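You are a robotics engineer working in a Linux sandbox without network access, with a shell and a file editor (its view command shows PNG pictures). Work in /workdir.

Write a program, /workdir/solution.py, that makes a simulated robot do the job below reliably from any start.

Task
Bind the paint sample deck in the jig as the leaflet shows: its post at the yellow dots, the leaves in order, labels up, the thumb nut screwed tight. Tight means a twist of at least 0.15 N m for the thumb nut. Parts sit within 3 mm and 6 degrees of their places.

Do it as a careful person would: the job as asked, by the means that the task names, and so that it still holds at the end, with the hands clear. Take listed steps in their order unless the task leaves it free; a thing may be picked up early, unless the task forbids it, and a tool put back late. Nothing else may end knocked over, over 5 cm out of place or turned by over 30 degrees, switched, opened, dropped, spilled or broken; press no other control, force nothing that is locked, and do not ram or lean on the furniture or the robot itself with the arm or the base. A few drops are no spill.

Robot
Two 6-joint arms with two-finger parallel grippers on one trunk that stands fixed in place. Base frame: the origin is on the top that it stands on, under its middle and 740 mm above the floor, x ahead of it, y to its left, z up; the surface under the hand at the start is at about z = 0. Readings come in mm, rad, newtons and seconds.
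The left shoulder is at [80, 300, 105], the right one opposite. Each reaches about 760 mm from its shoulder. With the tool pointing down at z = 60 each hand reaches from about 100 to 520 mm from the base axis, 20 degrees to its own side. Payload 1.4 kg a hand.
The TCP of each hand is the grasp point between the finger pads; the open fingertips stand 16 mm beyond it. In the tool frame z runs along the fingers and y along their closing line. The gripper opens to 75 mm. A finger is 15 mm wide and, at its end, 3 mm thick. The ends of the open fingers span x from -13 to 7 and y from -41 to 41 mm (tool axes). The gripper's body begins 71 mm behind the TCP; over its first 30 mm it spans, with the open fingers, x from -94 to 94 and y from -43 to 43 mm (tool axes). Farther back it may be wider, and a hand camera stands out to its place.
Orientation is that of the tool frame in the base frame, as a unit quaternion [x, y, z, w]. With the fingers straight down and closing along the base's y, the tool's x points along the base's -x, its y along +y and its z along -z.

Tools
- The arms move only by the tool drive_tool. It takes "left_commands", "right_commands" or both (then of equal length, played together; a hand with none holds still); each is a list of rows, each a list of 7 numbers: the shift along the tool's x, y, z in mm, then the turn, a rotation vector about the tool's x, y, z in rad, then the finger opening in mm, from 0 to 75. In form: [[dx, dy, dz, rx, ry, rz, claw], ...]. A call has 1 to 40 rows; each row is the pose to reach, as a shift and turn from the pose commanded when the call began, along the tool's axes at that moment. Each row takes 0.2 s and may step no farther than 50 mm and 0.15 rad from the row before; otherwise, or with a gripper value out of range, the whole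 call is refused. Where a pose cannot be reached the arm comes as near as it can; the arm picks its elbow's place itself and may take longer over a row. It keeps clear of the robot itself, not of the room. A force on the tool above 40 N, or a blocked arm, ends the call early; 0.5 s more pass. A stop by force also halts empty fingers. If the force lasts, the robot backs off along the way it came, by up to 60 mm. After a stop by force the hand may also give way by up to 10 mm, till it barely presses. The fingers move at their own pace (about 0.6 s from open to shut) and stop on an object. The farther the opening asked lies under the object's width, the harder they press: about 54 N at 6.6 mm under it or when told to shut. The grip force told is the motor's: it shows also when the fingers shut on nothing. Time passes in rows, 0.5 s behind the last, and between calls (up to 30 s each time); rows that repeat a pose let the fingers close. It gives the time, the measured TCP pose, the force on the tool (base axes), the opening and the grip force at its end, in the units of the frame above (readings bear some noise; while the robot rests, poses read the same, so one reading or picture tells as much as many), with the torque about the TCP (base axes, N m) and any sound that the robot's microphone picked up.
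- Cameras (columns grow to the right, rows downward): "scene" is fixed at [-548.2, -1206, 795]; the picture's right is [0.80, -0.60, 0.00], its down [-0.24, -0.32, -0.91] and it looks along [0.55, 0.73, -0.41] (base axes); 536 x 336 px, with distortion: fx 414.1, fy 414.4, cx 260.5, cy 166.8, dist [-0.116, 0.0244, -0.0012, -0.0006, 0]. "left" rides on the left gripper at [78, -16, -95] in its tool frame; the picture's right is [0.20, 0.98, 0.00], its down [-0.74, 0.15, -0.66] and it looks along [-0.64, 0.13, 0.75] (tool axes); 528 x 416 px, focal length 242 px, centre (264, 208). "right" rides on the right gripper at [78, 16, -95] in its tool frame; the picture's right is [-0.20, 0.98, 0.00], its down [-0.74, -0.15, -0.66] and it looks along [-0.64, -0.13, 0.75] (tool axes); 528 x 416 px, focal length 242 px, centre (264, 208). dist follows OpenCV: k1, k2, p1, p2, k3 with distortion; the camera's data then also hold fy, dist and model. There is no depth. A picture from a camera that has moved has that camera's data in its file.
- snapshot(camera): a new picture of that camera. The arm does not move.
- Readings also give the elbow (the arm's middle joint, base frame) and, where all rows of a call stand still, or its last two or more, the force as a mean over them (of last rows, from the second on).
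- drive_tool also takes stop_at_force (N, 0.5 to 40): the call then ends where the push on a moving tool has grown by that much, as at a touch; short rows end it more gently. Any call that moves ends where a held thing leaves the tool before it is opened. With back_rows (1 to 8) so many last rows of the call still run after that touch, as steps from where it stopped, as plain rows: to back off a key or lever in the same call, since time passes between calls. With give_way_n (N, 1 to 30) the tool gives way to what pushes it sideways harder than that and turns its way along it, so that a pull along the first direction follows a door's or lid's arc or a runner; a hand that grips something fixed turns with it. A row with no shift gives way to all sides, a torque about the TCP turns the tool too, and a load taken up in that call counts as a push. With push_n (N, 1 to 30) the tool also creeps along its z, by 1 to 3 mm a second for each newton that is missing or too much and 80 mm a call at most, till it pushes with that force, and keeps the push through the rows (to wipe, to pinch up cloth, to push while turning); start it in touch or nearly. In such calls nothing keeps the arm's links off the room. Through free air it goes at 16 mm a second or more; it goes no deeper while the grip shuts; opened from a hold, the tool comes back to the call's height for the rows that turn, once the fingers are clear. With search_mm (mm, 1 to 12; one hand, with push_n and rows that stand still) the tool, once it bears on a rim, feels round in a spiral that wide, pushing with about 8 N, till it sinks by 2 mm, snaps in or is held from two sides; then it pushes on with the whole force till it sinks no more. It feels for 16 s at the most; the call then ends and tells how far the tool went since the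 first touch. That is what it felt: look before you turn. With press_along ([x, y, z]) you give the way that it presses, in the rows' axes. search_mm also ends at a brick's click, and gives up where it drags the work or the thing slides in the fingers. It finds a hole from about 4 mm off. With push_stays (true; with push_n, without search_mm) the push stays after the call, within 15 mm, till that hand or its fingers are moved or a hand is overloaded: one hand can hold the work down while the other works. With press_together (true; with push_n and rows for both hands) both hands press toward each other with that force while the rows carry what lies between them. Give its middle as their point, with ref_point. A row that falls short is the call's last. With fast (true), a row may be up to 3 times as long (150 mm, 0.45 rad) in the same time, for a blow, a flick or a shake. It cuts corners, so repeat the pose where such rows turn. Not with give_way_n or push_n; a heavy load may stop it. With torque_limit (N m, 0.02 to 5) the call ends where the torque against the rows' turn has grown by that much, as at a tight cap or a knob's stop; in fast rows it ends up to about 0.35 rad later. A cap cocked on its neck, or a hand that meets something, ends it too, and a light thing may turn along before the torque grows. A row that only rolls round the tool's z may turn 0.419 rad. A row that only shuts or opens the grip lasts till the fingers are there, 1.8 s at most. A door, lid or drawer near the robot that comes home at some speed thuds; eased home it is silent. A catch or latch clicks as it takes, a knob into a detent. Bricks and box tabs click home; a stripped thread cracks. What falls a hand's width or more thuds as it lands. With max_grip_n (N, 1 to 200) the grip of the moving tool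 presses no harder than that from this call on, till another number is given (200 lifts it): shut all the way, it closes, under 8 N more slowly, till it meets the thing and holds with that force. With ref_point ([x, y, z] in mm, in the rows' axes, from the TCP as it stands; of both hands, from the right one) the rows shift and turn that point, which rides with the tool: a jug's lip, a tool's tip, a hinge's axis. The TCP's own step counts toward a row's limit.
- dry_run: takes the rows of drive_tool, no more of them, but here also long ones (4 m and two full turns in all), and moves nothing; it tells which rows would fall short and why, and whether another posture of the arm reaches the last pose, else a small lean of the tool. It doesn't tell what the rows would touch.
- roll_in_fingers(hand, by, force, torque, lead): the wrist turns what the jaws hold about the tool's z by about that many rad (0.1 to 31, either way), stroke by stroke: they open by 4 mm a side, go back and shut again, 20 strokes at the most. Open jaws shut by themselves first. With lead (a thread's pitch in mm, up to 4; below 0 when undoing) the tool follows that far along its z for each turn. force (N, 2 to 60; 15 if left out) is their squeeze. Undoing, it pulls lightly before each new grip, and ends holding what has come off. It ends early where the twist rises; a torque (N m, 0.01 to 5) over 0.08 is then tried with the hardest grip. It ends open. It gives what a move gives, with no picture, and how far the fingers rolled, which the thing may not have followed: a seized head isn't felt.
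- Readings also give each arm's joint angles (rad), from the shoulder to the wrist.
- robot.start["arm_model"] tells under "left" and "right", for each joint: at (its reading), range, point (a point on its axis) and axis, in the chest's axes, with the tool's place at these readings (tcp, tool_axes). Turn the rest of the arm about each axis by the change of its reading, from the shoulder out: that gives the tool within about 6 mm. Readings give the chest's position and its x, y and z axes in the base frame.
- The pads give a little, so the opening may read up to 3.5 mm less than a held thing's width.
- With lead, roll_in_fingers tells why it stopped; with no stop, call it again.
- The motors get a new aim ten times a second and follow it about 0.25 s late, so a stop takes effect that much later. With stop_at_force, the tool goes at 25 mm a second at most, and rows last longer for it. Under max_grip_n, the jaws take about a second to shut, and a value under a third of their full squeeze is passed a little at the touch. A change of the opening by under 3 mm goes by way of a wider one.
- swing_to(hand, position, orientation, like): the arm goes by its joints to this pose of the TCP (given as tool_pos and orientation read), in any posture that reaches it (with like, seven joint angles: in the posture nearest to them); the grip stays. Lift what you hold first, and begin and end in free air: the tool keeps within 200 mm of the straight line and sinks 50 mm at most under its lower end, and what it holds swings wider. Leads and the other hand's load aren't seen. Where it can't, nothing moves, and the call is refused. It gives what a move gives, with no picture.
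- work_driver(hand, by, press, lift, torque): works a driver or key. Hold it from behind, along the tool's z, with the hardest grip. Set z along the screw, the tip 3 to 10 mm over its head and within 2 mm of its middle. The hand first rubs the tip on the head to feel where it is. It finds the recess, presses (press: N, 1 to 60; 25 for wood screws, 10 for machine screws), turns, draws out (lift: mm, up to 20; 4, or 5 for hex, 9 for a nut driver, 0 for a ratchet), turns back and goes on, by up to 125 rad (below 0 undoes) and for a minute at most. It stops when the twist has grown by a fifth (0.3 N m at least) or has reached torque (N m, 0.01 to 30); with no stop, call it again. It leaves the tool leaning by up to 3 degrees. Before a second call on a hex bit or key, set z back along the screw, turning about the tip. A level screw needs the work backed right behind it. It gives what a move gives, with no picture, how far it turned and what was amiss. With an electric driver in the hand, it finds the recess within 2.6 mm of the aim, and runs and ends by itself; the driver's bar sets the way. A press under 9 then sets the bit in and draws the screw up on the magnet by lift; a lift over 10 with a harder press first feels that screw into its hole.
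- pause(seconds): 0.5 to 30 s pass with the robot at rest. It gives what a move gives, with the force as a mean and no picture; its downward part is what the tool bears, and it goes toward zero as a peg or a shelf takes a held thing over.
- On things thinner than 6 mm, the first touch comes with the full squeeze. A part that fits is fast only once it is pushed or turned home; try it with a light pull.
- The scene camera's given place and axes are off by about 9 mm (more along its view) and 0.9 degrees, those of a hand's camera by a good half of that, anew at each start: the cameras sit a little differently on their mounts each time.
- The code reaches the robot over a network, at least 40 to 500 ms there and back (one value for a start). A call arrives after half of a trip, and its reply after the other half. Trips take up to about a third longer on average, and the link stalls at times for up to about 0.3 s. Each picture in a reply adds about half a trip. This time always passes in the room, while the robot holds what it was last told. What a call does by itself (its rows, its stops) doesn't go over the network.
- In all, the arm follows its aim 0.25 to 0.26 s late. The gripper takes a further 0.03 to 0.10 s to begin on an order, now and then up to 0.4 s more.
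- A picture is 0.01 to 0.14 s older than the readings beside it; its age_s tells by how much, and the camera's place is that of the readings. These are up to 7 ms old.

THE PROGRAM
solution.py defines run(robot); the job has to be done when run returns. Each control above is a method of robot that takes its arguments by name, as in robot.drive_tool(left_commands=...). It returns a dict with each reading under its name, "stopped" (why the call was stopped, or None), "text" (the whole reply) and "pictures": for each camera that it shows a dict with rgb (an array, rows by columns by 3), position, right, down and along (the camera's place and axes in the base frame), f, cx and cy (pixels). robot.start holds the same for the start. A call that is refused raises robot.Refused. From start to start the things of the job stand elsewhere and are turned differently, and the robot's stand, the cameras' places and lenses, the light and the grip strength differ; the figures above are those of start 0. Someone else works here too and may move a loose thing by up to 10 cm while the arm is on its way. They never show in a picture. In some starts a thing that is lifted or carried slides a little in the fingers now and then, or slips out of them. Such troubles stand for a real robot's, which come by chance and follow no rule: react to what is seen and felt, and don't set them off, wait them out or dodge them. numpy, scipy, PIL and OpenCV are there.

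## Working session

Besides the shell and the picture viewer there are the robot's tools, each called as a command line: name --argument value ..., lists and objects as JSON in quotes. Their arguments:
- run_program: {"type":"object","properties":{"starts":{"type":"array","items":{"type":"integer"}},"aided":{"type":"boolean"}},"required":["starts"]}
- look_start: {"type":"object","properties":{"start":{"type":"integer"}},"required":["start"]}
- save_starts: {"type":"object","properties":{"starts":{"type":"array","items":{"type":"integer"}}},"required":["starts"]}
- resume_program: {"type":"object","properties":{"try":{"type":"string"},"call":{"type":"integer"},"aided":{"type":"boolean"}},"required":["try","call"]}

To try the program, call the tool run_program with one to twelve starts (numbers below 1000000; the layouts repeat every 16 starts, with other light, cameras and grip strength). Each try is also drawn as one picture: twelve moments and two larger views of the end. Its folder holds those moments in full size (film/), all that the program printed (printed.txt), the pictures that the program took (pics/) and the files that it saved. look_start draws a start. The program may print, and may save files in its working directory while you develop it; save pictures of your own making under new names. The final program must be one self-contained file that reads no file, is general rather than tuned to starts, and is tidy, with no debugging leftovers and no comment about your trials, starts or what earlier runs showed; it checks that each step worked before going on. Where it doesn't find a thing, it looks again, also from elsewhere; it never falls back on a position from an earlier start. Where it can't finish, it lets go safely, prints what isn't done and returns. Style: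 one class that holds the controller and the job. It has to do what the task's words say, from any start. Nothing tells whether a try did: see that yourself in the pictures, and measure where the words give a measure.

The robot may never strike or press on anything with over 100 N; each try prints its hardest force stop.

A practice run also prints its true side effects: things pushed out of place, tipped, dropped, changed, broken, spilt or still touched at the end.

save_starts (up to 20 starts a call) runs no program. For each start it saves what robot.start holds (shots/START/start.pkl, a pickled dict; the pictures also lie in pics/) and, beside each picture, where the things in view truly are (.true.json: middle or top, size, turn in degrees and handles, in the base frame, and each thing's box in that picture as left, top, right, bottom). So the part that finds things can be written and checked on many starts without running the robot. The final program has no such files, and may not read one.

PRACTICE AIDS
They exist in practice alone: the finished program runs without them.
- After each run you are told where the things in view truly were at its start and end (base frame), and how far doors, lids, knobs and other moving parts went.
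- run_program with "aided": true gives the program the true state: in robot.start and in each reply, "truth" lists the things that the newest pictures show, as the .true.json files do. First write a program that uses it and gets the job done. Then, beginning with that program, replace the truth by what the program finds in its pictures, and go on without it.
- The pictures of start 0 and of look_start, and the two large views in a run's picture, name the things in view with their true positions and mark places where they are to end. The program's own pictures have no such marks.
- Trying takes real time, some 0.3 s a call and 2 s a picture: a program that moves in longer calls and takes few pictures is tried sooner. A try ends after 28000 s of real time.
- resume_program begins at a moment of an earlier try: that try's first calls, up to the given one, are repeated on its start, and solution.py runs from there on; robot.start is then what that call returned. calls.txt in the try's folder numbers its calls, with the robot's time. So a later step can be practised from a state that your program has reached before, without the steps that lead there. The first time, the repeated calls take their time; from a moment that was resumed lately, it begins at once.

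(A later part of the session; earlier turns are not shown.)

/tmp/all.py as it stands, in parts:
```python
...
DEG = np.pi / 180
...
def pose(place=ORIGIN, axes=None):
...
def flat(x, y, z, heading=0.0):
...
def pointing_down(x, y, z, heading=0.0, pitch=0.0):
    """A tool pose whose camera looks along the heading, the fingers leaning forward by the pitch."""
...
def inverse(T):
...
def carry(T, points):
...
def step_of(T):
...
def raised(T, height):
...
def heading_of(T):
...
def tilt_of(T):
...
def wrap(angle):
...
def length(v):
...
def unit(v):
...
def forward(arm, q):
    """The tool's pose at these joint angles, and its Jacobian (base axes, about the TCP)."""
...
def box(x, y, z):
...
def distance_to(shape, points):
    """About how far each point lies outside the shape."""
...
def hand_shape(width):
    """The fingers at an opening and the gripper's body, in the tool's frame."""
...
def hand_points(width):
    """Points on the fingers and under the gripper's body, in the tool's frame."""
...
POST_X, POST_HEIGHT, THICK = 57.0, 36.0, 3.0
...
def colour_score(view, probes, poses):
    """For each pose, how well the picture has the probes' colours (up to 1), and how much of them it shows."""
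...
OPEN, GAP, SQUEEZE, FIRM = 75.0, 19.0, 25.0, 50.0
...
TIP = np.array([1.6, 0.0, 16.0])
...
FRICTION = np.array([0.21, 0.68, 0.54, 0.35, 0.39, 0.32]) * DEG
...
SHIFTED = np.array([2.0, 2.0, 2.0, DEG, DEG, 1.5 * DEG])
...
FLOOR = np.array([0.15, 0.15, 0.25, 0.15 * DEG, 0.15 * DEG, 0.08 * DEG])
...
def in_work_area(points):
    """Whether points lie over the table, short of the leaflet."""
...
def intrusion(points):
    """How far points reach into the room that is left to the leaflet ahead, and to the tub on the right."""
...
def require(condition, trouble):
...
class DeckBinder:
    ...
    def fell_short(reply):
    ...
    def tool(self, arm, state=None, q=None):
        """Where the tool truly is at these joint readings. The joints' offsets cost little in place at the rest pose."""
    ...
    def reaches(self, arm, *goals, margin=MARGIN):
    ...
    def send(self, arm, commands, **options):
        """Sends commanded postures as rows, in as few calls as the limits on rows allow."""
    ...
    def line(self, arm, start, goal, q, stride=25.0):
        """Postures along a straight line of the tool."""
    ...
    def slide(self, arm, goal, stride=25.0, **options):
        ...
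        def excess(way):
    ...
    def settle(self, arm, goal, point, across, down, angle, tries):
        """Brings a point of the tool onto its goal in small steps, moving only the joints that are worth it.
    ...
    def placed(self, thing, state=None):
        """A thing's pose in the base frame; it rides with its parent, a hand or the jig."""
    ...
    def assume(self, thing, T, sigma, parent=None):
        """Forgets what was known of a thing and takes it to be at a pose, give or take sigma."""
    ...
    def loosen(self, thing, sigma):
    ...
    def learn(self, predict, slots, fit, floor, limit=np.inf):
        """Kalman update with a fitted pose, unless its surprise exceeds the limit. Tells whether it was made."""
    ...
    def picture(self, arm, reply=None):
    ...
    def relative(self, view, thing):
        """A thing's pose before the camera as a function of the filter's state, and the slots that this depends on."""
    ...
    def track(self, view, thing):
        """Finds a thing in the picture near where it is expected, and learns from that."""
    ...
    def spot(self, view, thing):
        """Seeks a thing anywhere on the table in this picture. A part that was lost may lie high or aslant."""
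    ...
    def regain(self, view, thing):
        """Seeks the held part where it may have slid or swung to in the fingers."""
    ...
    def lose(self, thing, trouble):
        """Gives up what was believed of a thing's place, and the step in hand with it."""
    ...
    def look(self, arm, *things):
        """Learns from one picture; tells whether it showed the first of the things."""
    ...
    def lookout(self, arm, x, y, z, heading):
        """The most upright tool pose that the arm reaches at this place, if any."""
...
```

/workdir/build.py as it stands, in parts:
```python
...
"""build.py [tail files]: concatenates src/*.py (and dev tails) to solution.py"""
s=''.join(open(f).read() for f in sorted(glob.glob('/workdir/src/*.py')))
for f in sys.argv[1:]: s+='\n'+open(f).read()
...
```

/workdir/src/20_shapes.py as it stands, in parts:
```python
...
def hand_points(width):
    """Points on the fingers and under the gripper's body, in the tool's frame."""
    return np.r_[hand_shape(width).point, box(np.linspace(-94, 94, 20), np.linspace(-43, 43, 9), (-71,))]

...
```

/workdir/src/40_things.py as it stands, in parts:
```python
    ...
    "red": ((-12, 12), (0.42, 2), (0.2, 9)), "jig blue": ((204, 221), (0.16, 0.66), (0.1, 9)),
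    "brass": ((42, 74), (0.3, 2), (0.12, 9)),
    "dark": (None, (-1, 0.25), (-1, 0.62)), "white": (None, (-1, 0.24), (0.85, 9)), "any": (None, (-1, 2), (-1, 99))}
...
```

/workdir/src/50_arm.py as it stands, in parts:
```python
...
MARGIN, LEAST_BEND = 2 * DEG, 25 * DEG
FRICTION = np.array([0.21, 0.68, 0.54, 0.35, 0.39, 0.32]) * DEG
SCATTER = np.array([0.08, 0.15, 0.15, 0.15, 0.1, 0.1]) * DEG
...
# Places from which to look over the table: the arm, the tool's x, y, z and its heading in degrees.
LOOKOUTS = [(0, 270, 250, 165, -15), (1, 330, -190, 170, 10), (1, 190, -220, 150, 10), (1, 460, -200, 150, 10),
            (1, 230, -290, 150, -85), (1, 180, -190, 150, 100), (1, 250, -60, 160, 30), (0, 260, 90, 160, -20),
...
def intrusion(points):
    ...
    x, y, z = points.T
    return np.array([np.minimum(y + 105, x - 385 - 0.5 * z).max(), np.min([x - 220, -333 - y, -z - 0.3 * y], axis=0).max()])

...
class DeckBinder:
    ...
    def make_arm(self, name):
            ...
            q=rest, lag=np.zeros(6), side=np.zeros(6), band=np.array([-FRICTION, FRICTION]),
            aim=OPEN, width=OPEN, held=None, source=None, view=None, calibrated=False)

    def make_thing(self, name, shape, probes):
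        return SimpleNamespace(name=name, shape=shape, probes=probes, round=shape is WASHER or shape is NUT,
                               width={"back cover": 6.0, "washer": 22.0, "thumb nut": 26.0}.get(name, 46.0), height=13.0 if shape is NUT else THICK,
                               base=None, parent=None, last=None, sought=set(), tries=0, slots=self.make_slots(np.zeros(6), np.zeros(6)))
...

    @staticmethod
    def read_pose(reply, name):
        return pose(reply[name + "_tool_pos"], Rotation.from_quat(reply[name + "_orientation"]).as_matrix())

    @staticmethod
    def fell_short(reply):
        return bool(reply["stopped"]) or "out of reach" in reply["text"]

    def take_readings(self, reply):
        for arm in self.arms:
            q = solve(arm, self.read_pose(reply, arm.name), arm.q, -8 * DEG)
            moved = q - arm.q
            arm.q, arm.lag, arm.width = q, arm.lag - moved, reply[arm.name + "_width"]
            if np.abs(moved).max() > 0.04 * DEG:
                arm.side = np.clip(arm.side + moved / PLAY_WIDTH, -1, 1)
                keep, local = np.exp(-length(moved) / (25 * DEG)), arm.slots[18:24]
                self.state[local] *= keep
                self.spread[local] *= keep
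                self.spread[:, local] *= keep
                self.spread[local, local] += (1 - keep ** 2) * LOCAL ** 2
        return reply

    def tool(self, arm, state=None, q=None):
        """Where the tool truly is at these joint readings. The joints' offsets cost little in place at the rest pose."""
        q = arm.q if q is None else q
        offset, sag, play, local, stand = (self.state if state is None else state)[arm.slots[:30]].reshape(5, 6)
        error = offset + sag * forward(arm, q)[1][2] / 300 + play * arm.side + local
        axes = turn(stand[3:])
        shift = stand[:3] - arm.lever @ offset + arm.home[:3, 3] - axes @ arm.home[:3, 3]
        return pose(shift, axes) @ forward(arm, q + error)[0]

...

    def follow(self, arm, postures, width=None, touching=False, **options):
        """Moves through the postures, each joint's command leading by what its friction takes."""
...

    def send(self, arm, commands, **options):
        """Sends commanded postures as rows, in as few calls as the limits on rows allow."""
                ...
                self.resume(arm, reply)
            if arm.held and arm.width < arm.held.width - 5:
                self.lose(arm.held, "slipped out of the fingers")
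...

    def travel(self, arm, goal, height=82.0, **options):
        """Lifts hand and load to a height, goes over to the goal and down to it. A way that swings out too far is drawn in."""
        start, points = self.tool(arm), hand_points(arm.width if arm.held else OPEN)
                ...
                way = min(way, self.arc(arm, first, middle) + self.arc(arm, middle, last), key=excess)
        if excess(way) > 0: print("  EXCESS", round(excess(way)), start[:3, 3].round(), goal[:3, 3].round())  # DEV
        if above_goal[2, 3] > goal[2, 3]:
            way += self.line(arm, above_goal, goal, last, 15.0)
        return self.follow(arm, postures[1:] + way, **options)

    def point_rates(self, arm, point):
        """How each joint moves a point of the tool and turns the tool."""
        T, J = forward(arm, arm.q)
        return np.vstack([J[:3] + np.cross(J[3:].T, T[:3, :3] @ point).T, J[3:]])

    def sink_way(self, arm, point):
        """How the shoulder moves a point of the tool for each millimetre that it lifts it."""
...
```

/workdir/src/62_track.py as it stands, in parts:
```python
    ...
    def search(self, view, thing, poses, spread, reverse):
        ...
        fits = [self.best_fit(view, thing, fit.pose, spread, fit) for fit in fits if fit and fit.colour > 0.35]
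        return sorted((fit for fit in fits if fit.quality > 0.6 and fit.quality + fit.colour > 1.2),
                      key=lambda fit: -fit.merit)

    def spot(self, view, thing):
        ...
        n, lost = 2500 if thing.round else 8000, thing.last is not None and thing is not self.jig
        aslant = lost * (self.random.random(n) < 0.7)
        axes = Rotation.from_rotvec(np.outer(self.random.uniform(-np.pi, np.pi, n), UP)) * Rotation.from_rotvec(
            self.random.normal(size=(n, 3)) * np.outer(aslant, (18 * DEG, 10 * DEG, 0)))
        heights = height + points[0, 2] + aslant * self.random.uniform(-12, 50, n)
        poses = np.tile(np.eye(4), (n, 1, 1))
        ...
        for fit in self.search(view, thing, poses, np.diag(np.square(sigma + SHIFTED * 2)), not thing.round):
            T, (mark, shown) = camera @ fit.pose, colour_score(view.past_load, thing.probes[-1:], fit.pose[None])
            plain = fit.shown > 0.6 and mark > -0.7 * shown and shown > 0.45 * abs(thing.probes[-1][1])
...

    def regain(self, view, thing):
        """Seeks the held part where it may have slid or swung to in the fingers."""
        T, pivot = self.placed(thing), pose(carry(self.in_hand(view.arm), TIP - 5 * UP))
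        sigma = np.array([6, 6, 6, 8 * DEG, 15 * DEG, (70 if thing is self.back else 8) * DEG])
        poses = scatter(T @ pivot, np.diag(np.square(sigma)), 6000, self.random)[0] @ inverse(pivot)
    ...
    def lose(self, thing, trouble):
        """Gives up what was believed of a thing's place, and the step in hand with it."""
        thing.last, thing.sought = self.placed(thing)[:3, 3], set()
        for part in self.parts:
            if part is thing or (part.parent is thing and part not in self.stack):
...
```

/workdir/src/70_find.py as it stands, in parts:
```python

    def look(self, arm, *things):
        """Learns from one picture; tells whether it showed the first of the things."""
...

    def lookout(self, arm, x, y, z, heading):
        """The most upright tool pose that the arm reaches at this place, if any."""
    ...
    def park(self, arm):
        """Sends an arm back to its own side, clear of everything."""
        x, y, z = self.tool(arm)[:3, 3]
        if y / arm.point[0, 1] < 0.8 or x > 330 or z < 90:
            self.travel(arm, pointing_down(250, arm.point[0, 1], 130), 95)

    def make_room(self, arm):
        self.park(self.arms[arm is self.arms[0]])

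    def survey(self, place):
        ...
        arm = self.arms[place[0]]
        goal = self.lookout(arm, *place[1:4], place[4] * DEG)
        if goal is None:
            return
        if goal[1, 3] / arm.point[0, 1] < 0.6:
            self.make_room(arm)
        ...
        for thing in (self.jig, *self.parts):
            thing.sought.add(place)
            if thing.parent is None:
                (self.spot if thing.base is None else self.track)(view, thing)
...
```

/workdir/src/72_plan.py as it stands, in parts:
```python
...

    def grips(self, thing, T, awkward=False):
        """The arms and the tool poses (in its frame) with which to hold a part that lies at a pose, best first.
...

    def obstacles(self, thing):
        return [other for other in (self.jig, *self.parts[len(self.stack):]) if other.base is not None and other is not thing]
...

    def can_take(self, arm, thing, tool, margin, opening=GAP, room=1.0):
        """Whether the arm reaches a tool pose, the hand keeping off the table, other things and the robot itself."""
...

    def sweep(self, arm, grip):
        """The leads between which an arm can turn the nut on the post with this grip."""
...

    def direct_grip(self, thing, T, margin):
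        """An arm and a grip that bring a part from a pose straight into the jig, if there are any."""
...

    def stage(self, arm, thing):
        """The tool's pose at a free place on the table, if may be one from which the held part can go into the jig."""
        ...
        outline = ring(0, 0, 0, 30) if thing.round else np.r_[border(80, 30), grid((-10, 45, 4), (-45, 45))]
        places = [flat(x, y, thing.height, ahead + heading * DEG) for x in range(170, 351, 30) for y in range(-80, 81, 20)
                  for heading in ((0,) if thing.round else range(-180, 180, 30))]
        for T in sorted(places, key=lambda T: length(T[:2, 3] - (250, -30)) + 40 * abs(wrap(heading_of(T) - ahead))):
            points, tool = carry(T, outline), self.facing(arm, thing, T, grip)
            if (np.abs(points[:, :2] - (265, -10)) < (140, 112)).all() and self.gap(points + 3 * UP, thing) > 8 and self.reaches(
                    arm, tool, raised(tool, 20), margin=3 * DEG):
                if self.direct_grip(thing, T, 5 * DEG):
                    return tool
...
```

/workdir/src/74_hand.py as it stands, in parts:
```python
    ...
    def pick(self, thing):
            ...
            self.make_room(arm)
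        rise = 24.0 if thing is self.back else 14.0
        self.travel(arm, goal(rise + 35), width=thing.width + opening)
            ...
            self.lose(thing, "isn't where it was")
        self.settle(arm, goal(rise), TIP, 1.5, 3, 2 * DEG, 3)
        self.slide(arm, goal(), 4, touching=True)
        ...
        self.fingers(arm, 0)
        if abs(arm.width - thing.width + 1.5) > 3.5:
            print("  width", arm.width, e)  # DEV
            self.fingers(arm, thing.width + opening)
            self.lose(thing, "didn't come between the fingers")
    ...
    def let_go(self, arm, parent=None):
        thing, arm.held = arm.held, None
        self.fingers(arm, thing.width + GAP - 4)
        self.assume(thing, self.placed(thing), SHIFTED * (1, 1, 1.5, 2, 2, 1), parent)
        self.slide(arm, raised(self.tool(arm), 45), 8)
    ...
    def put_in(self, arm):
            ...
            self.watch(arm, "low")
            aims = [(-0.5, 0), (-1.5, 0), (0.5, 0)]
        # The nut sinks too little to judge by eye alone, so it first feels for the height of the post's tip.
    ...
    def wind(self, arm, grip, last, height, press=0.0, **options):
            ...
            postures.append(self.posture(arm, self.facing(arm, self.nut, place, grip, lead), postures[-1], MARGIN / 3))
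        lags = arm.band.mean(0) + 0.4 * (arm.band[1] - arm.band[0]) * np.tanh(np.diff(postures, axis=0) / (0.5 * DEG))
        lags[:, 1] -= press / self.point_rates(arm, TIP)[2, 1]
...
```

```bash
cd /workdir && sed -i 's/"brass": ((42, 74), (0.3, 2), (0.12, 9))/"brass": ((41, 74), (0.42, 2), (0.12, 9))/' src/40_things.py && python3 -c "
import json,glob
d=json.load(open(glob.glob('shots/0/**/*scene*.true.json',recursive=True)[0]))
for t in (d['things'] if isinstance(d,dict) else d):
    if any(s in t['name'] for s in ('tub','board','leaflet')): print({k:v for k,v in t.items() if k!='box'})
"; cat > t29.py <<'E'
from lab import *
import lab,collections
# quality and colour of track() at close looks before a grip, and in the hand
out=[]
for f in sorted(glob.glob('/tmp/st_02[23]*.pkl'))[int(sys.argv[1])::2]:
    run=f[8:-4]; S,L=states(run)
    for c in sorted(S):
        b=thaw(S[c]); arm=b.arms[L[c][1]['camera']=='right']; t=b.due
        if t.base is None or t.parent is b.jig or (arm.held and c%3): continue
        if not arm.held and length((b.tool(arm)-b.placed(t))[:3,3])>125: continue
        v=b.picture(arm,L[c][2]); fit=b.track(v,t); tr=truth_of(L[:c+1]).get(t.name)
        err=length((true_pose(tr,t.name)-b.placed(t))[:2,3]) if tr else -1
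        out.append((run,c,t.name,bool(arm.held),fit and (fit.quality,fit.colour,fit.shown),err))
    lab._cache.clear()
pickle.dump(out,open('/tmp/q%s.pkl'%sys.argv[1],'wb'))
E
(OMP_NUM_THREADS=1 timeout 550 python3 t29.py 0 & OMP_NUM_THREADS=1 timeout 550 python3 t29.py 1; wait); cat > t30.py <<'E'
import pickle,numpy as np
np.set_printoptions(precision=2,suppress=True,linewidth=200)
O=sum((pickle.load(open(f'/tmp/q{h}.pkl','rb')) for h in (0,1)),[])
for held in (False,True):
  for nm in ('back','leaf','front','washer','nut'):
    R=[o for o in O if nm in o[2] and o[3]==held]; G=np.array([o[4] for o in R if o[4] and o[5]<12])
    print(held,nm,len(R),'q',np.percentile(G[:,0],[0,10,50]),'c',np.percentile(G[:,1],[0,10,50]),'sum',np.percentile(G[:,0]+G[:,1],[0,5,10,50]))
    if not held: print('    none',[(o[0][-3:],o[1],round(o[5])) for o in R if not o[4]],'wrong',[(o[0][-3:],o[1],round(o[5]),round(o[4][0],2),round(o[4][1],2)) for o in R if o[4] and o[5]>=12],'low',[(o[0][-3:],o[1],round(o[4][0],2),round(o[4][1],2)) for o in R if o[4] and o[5]<12 and o[4][0]+o[4][1]<1.45])
E
python3 t30.py
```

```text
{'name': 'cover board', 'centre': [385.0, -213.0, 12.0], 'size': [340.0, 170.0, 24.0], 'yaw': 180.0, 'tilt': 0, 'foot_top_z': [0.0, 24.0]}
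{'name': 'leaf board', 'centre': [282.0, 293.0, 9.0], 'size': [340.0, 170.0, 18.0], 'yaw': -80.0, 'tilt': 0, 'foot_top_z': [0.0, 18.0]}
{'name': 'shirt tub', 'centre': [420.0, -450.0, 45.0], 'size': [215.0, 275.0, 90.0], 'yaw': -90.0, 'tilt': 0, 'foot_top_z': [0.0, 90.0]}
{'name': 'sample deck leaflet', 'centre': [558.0, 125.0, 133.0], 'size': [420.0, 193.0, 265.0], 'yaw': -87.0, 'tilt': 0, 'foot_top_z': [0.0, 265.0]}
False back 36 q [0.69 0.7  0.87] c [0.49 0.54 0.86] sum [1.21 1.23 1.24 1.73]
    none [('208', 13, 2), ('208', 19, 10), ('212', 58, 999), ('212', 82, 1000), ('212', 127, 998)] wrong [] low [('335', 15, np.float64(0.7), np.float32(0.54)), ('335', 17, np.float64(0.74), np.float32(0.57)), ('335', 56, np.float64(0.69), np.float32(0.54)), ('335', 58, np.float64(0.71), np.float32(0.53)), ('335', 101, np.float64(0.71), np.float32(0.49)), ('335', 103, np.float64(0.7), np.float32(0.54))]
False leaf 122 q [0.86 0.94 1.  ] c [0.71 0.9  0.94] sum [1.69 1.82 1.84 1.94]
    none [('327', 256, 67), ('331', 162, 49), ('331', 270, 72)] wrong [('327', 65, 32, np.float64(0.59), np.float32(0.7)), ('327', 67, 32, np.float64(0.55), np.float32(0.77)), ('327', 82, 31, np.float64(0.69), np.float32(0.87)), ('327', 84, 31, np.float64(0.69), np.float32(0.9)), ('327', 186, 34, np.float64(0.75), np.float32(0.89)), ('327', 188, 34, np.float64(0.71), np.float32(0.88))] low []
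False front 14 q [0.82 0.9  0.99] c [0.7  0.77 0.92] sum [1.61 1.65 1.68 1.87]
    none [] wrong [] low []
False washer 12 q [0.66 0.67 0.72] c [0.69 0.71 0.87] sum [1.37 1.46 1.53 1.59]
    none [] wrong [] low [('329', 246, np.float64(0.67), np.float32(0.7))]
False nut 17 q [0.81 0.91 0.95] c [0.62 0.62 0.68] sum [1.57 1.58 1.59 1.62]
    none [('212', 626, 59)] wrong [] low []
True back 63 q [0.72 0.8  0.92] c [0.62 0.67 0.91] sum [1.43 1.54 1.57 1.77]
True leaf 101 q [0.79 0.89 0.98] c [0.7  0.77 0.88] sum [1.52 1.69 1.73 1.85]
True front 16 q [0.74 0.75 0.87] c [0.54 0.62 0.7 ] sum [1.37 1.46 1.5  1.58]
True washer 10 q [0.67 0.7  0.75] c [0.3  0.45 0.73] sum [1.06 1.14 1.22 1.48]
True nut 18 q [0.83 0.88 0.91] c [0.69 0.73 0.74] sum [1.57 1.63 1.64 1.71]
```

```bash
cd /workdir && cp -r src old/src_023 && grep -n "LOOKOUTS = \|def intrusion\|def hand_points\|def make_thing\|def follow\|def travel\|def park\|def survey\|def regain\|def look(" src/*.py && cat > /tmp/e6.py <<'E'
import sys,glob; sys.path.insert(0,'/workdir')
from ed import *
def S(a,b,n=1):
    fs=[f.split('/')[-1] for f in sorted(glob.glob('/workdir/src/*.py')) if a in open(f).read()]; assert fs,a
    for f in fs[:1 if n==1 else None]: sub(f,a,b,n)
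def B(a,b,new):
    fs=[f.split('/')[-1] for f in sorted(glob.glob('/workdir/src/*.py')) if a in open(f).read()]; assert fs,a; between(fs[0],a,b,new)
S('(0, 270, 250, 165, -15)','(0, 230, 255, 170, -10)')
S('np.min([x - 220, -333 - y, -z - 0.3 * y], axis=0)','np.min([x - 222, -330 - y, 100 - z], axis=0)')
S('''    return np.r_[hand_shape(width).point, box(np.linspace(-94, 94, 20), np.linspace(-43, 43, 9), (-71,))]''',
'''    return np.r_[hand_shape(width).point, box(np.linspace(-94, 94, 20), np.linspace(-43, 43, 9), (-71,)),
                 box(np.linspace(-70, 8, 7), (-70, -55, 55, 70), (-58,))]''')
# friction grows with the shoulder's load
S('np.array([0.21, 0.68, 0.54, 0.35, 0.39, 0.32])','np.array([0.24, 0.6, 0.5, 0.32, 0.32, 0.31])')
B('    def follow(self, arm','    def send(','''    @staticmethod
    def loads(arm, q):
        """How much more than usual each joint's friction is: the shoulder's grows with the reach."""
        return np.array([1, 0.1 + abs(forward(arm, q)[1][2, 1]) / 320, 1, 1, 1, 1])

    def follow(self, arm, postures, width=None, touching=False, **options):
        """Moves through the postures, each joint's command leading by what its friction takes."""
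        arm.aim = arm.aim if width is None else width
        start, q, lag, commands = arm.q, arm.q, arm.lag, []
        for goal in postures:
            moving, band = np.abs(goal - q) > 0.03 * DEG, arm.band * self.loads(arm, goal)
            lag = np.where(moving, np.where(goal > q, band[1], band[0]), (lag + band.mean(0)) / 2)
            q = np.where(moving, goal, q)
            commands.append(np.clip(q + lag, arm.low + 1e-3, arm.high - 1e-3))
        reply = self.send(arm, commands, **options)
        if not touching and len(postures) <= 3 and not self.fell_short(reply):
            for row, asked in enumerate((q < start, q > start)):
                arm.band[row] += 0.3 * asked * np.clip(arm.lag / self.loads(arm, q) - arm.band[row], -FRICTION, FRICTION)
        return reply

''')
S('''        lags = arm.band.mean(0) + 0.4 * (arm.band[1] - arm.band[0]) * np.tanh''','''        band = arm.band * self.loads(arm, arm.q)
        lags = band.mean(0) + 0.4 * (band[1] - band[0]) * np.tanh''')
# the span of a grip
S('''width={"back cover": 6.0, "washer": 22.0, "thumb nut": 26.0}.get(name, 46.0), height''','''width={"washer": 22.0, "thumb nut": 26.0}.get(name, 46.0), height''')
S('aim=OPEN, width=OPEN, held=None,','aim=OPEN, width=OPEN, span=0.0, held=None,')
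S('arm.width < arm.held.width - 5','arm.width < arm.span - 5')
S('(70 if thing is self.back else 8) * DEG','(70 if view.arm.span < 10 else 8) * DEG')
S('''        self.fingers(arm, thing.width + GAP - 4)
        self.assume''','''        self.fingers(arm, arm.span + GAP - 4)
        self.assume''')
# travel: the way apart from the move
S('''    def travel(self, arm, goal, height=82.0, **options):
        """Lifts hand and load to a height, goes over to the goal and down to it. A way that swings out too far is drawn in."""''',
'''    def route(self, arm, goal, height=82.0):
        """Postures that lift hand and load to a height, go over to the goal and down to it. A wide swing is drawn in."""''')
B('        if excess(way) > 0: print("  EXCESS"','    def point_rates','''        if above_goal[2, 3] > goal[2, 3]:
            way += self.line(arm, above_goal, goal, last, 15.0)
        return postures[1:] + way

    def travel(self, arm, goal, height=82.0, **options):
        postures = self.route(arm, goal, height)
        reply = self.follow(arm, postures, **options)
        require(not self.fell_short(reply) or np.abs(arm.q - postures[-1]).max() < 3 * DEG, f"the {arm.name} arm's way is blocked")

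''')
S('''        """Sends an arm back to its own side, clear of everything."""
        x, y, z = self.tool(arm)[:3, 3]
        if y / arm.point[0, 1] < 0.8 or x > 330 or z < 90:
            self.travel(arm, pointing_down(250, arm.point[0, 1], 130), 95)

    def make_room(self, arm):
        self.park(self.arms[arm is self.arms[0]])
''','''        """Sends an arm back to its own side, clear of everything. Tells whether it had to move."""
        x, y, z = self.tool(arm)[:3, 3]
        away = y / arm.point[0, 1] < 0.8 or x > 330 or z < 90
        if away:
            self.travel(arm, pointing_down(250, arm.point[0, 1], 130), 95)
        return away

    def make_room(self, arm):
        return self.park(self.arms[arm is self.arms[0]])
''')
S('''        goal = self.lookout(arm, *place[1:4], place[4] * DEG)
        if goal is None:''','''        goal = self.lookout(arm, *place[1:4], place[4] * DEG)
        for thing in self.things:
            thing.sought.add(place)
        if goal is None:''')
S('''            thing.sought.add(place)
            if thing.parent is None:''','''            if thing.parent is None:''')
# finding
S('''        return sorted((fit for fit in fits if fit.quality > 0.6 and fit.quality + fit.colour > 1.2),
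                      key=lambda fit: -fit.merit)''','''        least = 1.2 if thing.round or thing is self.back else 1.45
        return sorted((fit for fit in fits if fit.quality > 0.6 and fit.quality + fit.colour > least), key=lambda fit: -fit.merit)''')
S('''        aslant = lost * (self.random.random(n) < 0.7)
''','''        aslant = (lost or thing is self.nut) * (self.random.random(n) < 0.7)
''')
S('np.outer(aslant, (18 * DEG, 10 * DEG, 0)))','np.outer(aslant, (20 * DEG, (20 if thing.round else 10) * DEG, 0)))')
S('+ aslant * self.random.uniform(-12, 50, n)','+ lost * aslant * self.random.uniform(-12, 50, n)')
B('            T, (mark, shown) = camera @ fit.pose','    def regain(','''            T = camera @ fit.pose
            if unit(fit.pose[:3, 3]) @ fit.pose[:3, 2] < -0.35 and in_work_area(T[:3, 3]) and -15 < T[2, 3] < 90:
                mark, shown = colour_score(view.past_load, thing.probes[-1:], fit.pose[None])
                self.assume(thing, flat(*T[:2, 3], height, heading_of(T)), sigma * (3, 3, 1 + 2 * lost, 1 + lost, 1 + lost, 1))
                if fit.shown > 0.6 and shown > 0.45 * abs(thing.probes[-1][1]) and mark > -0.7 * shown and self.learn(
                        *self.relative(view, thing), fit, FLOOR, 25):
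                    return True
                thing.base = None
                break
        return False

''')
B('    def look(self, arm, *things):','    def lookout(','''    def confirm(self, arm, thing):
        """Looks at a part before it is gripped. Tells whether it lies as believed, or else was found anew near by."""
        view = self.picture(arm)
        fit = self.track(view, thing)
        if fit and (thing.round or thing is self.back or fit.quality > 0.85 - 0.05 * thing.tries):
            return True
        thing.last = self.placed(thing)[:3, 3]
        if not self.spot(view, thing):
            self.lose(thing, "isn't where it was")
        return False

''')
S('''        thing.last, thing.sought = self.placed(thing)[:3, 3], set()
''','''        thing.last, thing.sought = thing.last if thing.base is None else self.placed(thing)[:3, 3], set()
''')
# planning
B('    def grips(self, thing, T','    def obstacles(','''    @staticmethod
    def span(thing, grip):
        """How wide a part is where it is gripped: the back cover may be taken by its post."""
        return 6.0 if carry(grip, TIP)[2] > 10 else thing.width

    def grips(self, thing, T, awkward=False):
        """The arms and the tool poses (in its frame) with which to hold a part that lies at a pose, best first.

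        For a part that lies awkwardly there are more, in an order that varies from try to try.
        """
        rises = (0, 2.7)[:1 + awkward]
        if thing.round:
            holds = [(0, (-11 if thing is self.nut else -4.5) + rise, heading, rise / 2) for rise in rises for heading in range(0, 360, 20)]
        else:
            holds = [(x, rise - 5, heading, rise / 2 + abs(x - 18) / 30) for rise in rises for heading in (0, 180)
                     for x in (18, 34, 0, -20, -40, 52, -56, 70, -70)[:None if awkward else 1]]
        if thing is self.back:
            holds += [(POST_X, 20, heading, np.cos(heading * DEG) ** 2 - 1.5) for heading in range(0, 360, 20)]
        inward, hand, options = unit((self.placed(self.jig) - T)[:2, 3]), hand_points(thing.width + GAP)[::5], []
        for arm, (x, z, heading, cost), pitch in itertools.product(self.arms, holds, range(-35 * awkward, 36, 5)):
            grip = pointing_down(x, 0, z, heading * DEG, pitch * DEG) @ pose(-TIP)
            tool = T @ grip
            stretch = length(tool[:2, 3] - arm.point[0, :2])
            if stretch < 620 and tool[1, 3] / arm.point[0, 1] > -0.5 and tool[2, 2] < -0.7:
                cost += stretch / 100 + abs(pitch - 9) / 10 + 8 * abs(tool[2, 1]) + tool[:2, 0] @ inward
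                cost += intrusion(carry(tool, hand)).clip(0).sum() / 15 + awkward * thing.tries * self.random.random()
                options.append((cost, arm, grip))
        return [option[1:] for option in sorted(options, key=lambda option: option[0])]

''')
B('    def can_take(self','    def sweep(','''    def can_take(self, arm, thing, T, grip, margin, opening=GAP, room=1.0):
        """Whether the arm reaches a part at a pose with a grip, the hand keeping off the table and other things."""
        tool = T @ grip
        wide, shut = (carry(tool, hand_points(self.span(thing, grip) + extra)) for extra in (opening, -6))
        if wide[:, 2].min() < -6 or intrusion(wide)[1] > 6 * (1 - room) or self.gap(wide, thing) < room or self.gap(shut, thing) < room - 1.5:
            return False
        return self.reaches(arm, tool, raised(tool, 25), margin=margin)

    def keeps_clear(self, arm, tool):
        """Whether the arm gets to a tool pose without meeting the robot itself."""
        back = inverse(forward(arm, arm.q + arm.lag)[0])
        rows = [[*map(float, step_of(back @ forward(arm, q)[0])), OPEN] for q in self.route(arm, raised(tool, -5))[::-2][::-1]]
        text = self.robot.dry_run(**{arm.name + "_commands": rows[-40:]})["text"]
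        if "every row" not in text: print("  dry", text[text.find("("):][:90])  # DEV
        return self.keeps_clear(arm, tool) if "other arm" in text and self.make_room(arm) else "would meet" not in text

    def can_seat(self, arm, thing, grip, margin):
        """Whether the arm brings a part into its place with this grip, the fingers passing the jig's guides."""
        tool = self.facing(arm, thing, self.seat(thing), grip)
        hand = carry(inverse(self.placed(self.jig)) @ raised(tool, 4), hand_points(self.span(thing, grip) + GAP - 4))
        return distance_to(self.jig.shape, hand).min() > 0 and self.reaches(
            arm, tool, raised(tool, 42 - THICK * len(self.stack)), margin=margin)

''')
B('    def direct_grip(self','    def stage(','''    def direct_grips(self, thing, T, margin):
        """The arms and grips that bring a part from a pose straight into the jig."""
        return ((arm, grip, GAP) for arm, grip in self.grips(thing, T)
                if self.can_seat(arm, thing, grip, margin) and self.can_take(arm, thing, T, grip, margin))

    def any_grips(self, thing, T):
        """The arms, grips and openings with which a part can be taken: first for the way into the jig, then ever tighter."""
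        if thing.tries < 3:
            yield from self.direct_grips(thing, T, 5 * DEG)
            yield from self.direct_grips(thing, T, 3 * DEG)
        grips = dict(enumerate(self.grips(thing, T, True)))
        for margin, opening, room in ((5, GAP, 1.0), (3, 11.0, 1.0), (2, 11.0, -1.0), (1, 9.0, -2.5)):
            for i, (arm, grip) in list(grips.items()):
                if self.can_take(arm, thing, T, grip, margin * DEG, opening, room):
                    yield *grips.pop(i), opening

    def plan(self, thing):
        T = self.placed(thing)
        return next((option for option in self.any_grips(thing, T) if self.keeps_clear(option[0], T @ option[1])),
                    None) or self.lose(thing, "is out of reach")

''')
S('''        places = [flat(x, y, thing.height, ahead + heading * DEG) for x in range(170, 351, 30) for y in range(-80, 81, 20)
                  for heading in ((0,) if thing.round else range(-180, 180, 30))]
        for T in sorted(places, key=lambda T: length(T[:2, 3] - (250, -30)) + 40 * abs(wrap(heading_of(T) - ahead))):
            points, tool = carry(T, outline), self.facing(arm, thing, T, grip)
''','''        places = [flat(x, y, thing.height, ahead + heading * DEG) for x in range(170, 351, 30) for y in range(-80, 81, 20)
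                  for heading in ((0, -80, 80) if thing.round else range(-180, 180, 30))]
        for T in sorted(places, key=lambda T: length(T[:2, 3] - (250, -30)) + 40 * abs(wrap(heading_of(T) - ahead))):
            points, tool = carry(T, outline), self.facing(arm, thing, T, grip, heading_of(T) - ahead)
''')
S('if self.direct_grip(thing, T, 5 * DEG):','if any(self.direct_grips(thing, T, 5 * DEG)):')
B('        rise = 24.0 if thing is self.back else 14.0','        self.settle(arm, goal(rise), TIP','''        arm.span = self.span(thing, grip)
        rise = 24.0 if arm.span < 10 else 14.0
        self.travel(arm, goal(rise + 35), width=arm.span + opening)
        self.loosen(thing, SHIFTED)
        thing.tries += 1
        if not self.confirm(arm, thing) or self.sits(thing) or not self.reaches(arm, goal(), margin=DEG):
            return
        self.slide(arm, goal(rise), 8)
        if not self.confirm(arm, thing):
            return
''')
S('abs(arm.width - thing.width + 1.5) > 3.5','abs(arm.width - arm.span + 1.5) > 3.5')
S('            self.fingers(arm, thing.width + opening)','            self.fingers(arm, arm.span + opening)')
S('aims = [(-0.5, 0), (-1.5, 0), (0.5, 0)]','aims = [(0, 0), (0.8, 0), (-1.2, 0)]')
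E
python3 /tmp/e6.py && cat > tails/k1.py <<'E'
def run(robot):
    R=Logger(robot); b=DeckBinder(R)
    try:
        for arm in b.arms: b.picture(arm,R.start)
        for t in (b.jig,*b.parts): b.find(t)
        print('found',R.n,[(t.name[:3],*b.placed(t)[:2,3].round(),round(tilt_of(b.placed(t))/DEG)) for t in (b.back,b.washer,b.nut)])
        b.assume(b.post,b.placed(b.jig)@flat(POST_X,0,65.7),(.6,.6,.2,0,0,0),b.jig)
        for t in b.parts:
            n,c=R.n,_time.process_time(); T=b.placed(t)
            try:
                arm,grip,op=b.plan(t); tool=T@grip
                print(t.name,'calls',R.n-n,'cpu %.1f'%(_time.process_time()-c),arm.name,'head',round(heading_of(tool)/DEG%360-180),'lean',(-tool[:2,2]).round(2),'tip',carry(grip,TIP).round(),op,'direct',b.can_seat(arm,t,grip,2*DEG),'normal',T[:2,2].round(2))
            except RuntimeError as e: print(e,R.n-n)
            b.stack.append(t)
    except Exception: say(_tb.format_exc()[-900:])
E
python3 build.py tails/log.py tails/k1.py
```

```text
src/20_shapes.py:72:def hand_points(width):
src/50_arm.py:25:LOOKOUTS = [(0, 270, 250, 165, -15), (1, 330, -190, 170, 10), (1, 190, -220, 150, 10), (1, 460, -200, 150, 10),
src/50_arm.py:35:def intrusion(points):
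src/50_arm.py:86:    def make_thing(self, name, shape, probes):
src/50_arm.py:136:    def follow(self, arm, postures, width=None, touching=False, **options):
src/50_arm.py:205:    def travel(self, arm, goal, height=82.0, **options):
src/62_track.py:100:    def regain(self, view, thing):
src/70_find.py:2:    def look(self, arm, *things):
src/70_find.py:12:    def park(self, arm):
src/70_find.py:21:    def survey(self, place):
1434 lines
```

```bash
cd /workdir && ls && wc -l src/*.py solution.py && cat tails/k1.py && cat tails/j3.py && cat tails/log.py
```

```text
base.py
build.py
bundle.py
calls.py
dev.py
ed.py
err1.py
err2.py
fake.py
fing.pkl
fr1.py
fr2.py
fr3.py
g6.py
geo1.py
geo2.py
geo3.py
geo4.py
geo5.py
jig.pkl
jv.pkl
kin.py
lab.py
mkresume.py
mont.py
moved.py
obs.pkl
old
ov.py
ovw.sh
pics
pre.sh
runs
shots
solution.py
sp.py
src
start0
t1.py
t10.py
t11.py
t12.py
t13.py
t14.py
t15.py
t16.py
t17.py
t18.py
t2.py
t20.py
t21.py
t22.py
t23.py
t24.py
t25.py
t26.py
t27.py
t28.py
t29.py
t3.py
t30.py
t4.py
t5.py
t6.py
t7.py
t8.py
t9.py
tab.py
tails
v
zoom.py
   123 src/10_geom.py
   104 src/20_shapes.py
   111 src/30_view.py
    93 src/40_things.py
   276 src/50_arm.py
    83 src/60_see.py
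   125 src/62_track.py
    53 src/70_find.py
   139 src/72_plan.py
   279 src/74_hand.py
  1434 solution.py
  2820 total
def run(robot):
    R=Logger(robot); b=DeckBinder(R)
    try:
        for arm in b.arms: b.picture(arm,R.start)
        for t in (b.jig,*b.parts): b.find(t)
        print('found',R.n,[(t.name[:3],*b.placed(t)[:2,3].round(),round(tilt_of(b.placed(t))/DEG)) for t in (b.back,b.washer,b.nut)])
        b.assume(b.post,b.placed(b.jig)@flat(POST_X,0,65.7),(.6,.6,.2,0,0,0),b.jig)
        for t in b.parts:
            n,c=R.n,_time.process_time(); T=b.placed(t)
            try:
                arm,grip,op=b.plan(t); tool=T@grip
                print(t.name,'calls',R.n-n,'cpu %.1f'%(_time.process_time()-c),arm.name,'head',round(heading_of(tool)/DEG%360-180),'lean',(-tool[:2,2]).round(2),'tip',carry(grip,TIP).round(),op,'direct',b.can_seat(arm,t,grip,2*DEG),'normal',T[:2,2].round(2))
            except RuntimeError as e: print(e,R.n-n)
            b.stack.append(t)
    except Exception: say(_tb.format_exc()[-900:])
def _report(b,tag,fits):
    th=b.due; e=step_of(inverse(b.seat(th))@b.placed(th)); o=b.offset(th)
    entry=JIG_STOP-JIG_BED if th is b.back else POST_HEIGHT-THICK*(len(b.stack)-1)
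    t=getattr(b.robot,'truth',{}).get({'washer':'black washer'}.get(th.name,th.name.replace(' leaf',' sample leaf')))
    print('   ',b.robot.n,tag,' '.join('%d/%d/%d'%(len(f.index),f.quality*100,f.colour*100) if f else '-' for f in fits),(o[0]-(0,0,entry*(tag in('aside','over','low','aim','sunk','up')))).round(1),(e[3:5] if th.round else e[3:])/DEG//.1*.1,*((t['centre'],t['yaw']) if t else ()))
DeckBinder.report=_report
_add=DeckBinder.add
def _add2(b,thing):
    print(thing.name,'call',b.robot.n,'t',round(b.robot.t),'cpu',round(_time.process_time()))
    return _add(b,thing)
DeckBinder.add=_add2
def run(robot):
    R=Logger(robot)
    try: DeckBinder(R).bind()
    except Exception: say(_tb.format_exc()[-900:])
    print('END call',R.n,'t',round(R.t),'cpu',round(_time.process_time()))
import pickle as _pk, traceback as _tb, time as _time
np.set_printoptions(precision=2,suppress=True,linewidth=200)
class Logger:
    def __init__(s,r):
        s.r=r; s._l={}; s.start=r.start; s.Refused=r.Refused; s.f=open('log.pkl','wb'); s.n=0; s.t=r.start.get('time_s',0); s.truth={}; s.put('start',{},r.start)
    def put(s,name,kw,rep):
        d=dict(rep)
        if d.get('pictures'): d['pictures']={c:{**p,'rgb':cv2.imencode('.png',np.ascontiguousarray(p['rgb']),[cv2.IMWRITE_PNG_COMPRESSION,1])[1].tobytes()} for c,p in d['pictures'].items()}
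        s.t=d.get('time_s',s.t); s.last={**getattr(s,'_l',{}),**rep} if name!='start' else dict(rep); s._l=s.last
        tr=d.get('truth') or []
        for t in (tr['things'] if isinstance(tr,dict) else tr): s.truth[t['name']]=t
        _pk.dump((name,kw,d),s.f); s.f.flush()
    def __getattr__(s,name):
        def call(**kw):
            try: rep=getattr(s.r,name)(**kw)
            except s.Refused as e:
                s.put(name,kw,{'refused':str(e)}); print('REFUSED',name,str(e)[:200]); raise
            s.n+=1; s.put(name,kw,rep)
            if s.n>1100: raise KeyError('ABORT')
            if rep.get('stopped'): print('  #%d STOP'%s.n,name,str(rep['stopped'])[:160])
            return rep
        return call
import builtins as _bi, base64 as _b64
_dev=open('dev.txt','w')
def print(*a,**k): _bi.print(*a,file=_dev,flush=True)
def say(*a): print(*a); _bi.print(*a)
def restore(R,blob):
    b=DeckBinder.__new__(DeckBinder); b.__dict__.update(_pk.loads(_b64.b64decode(blob))); b.robot=R
    for t,(n,shape,probes) in zip(b.things,THINGS):
        if t is not b.jig: t.shape,t.probes=shape,probes
    return b
```

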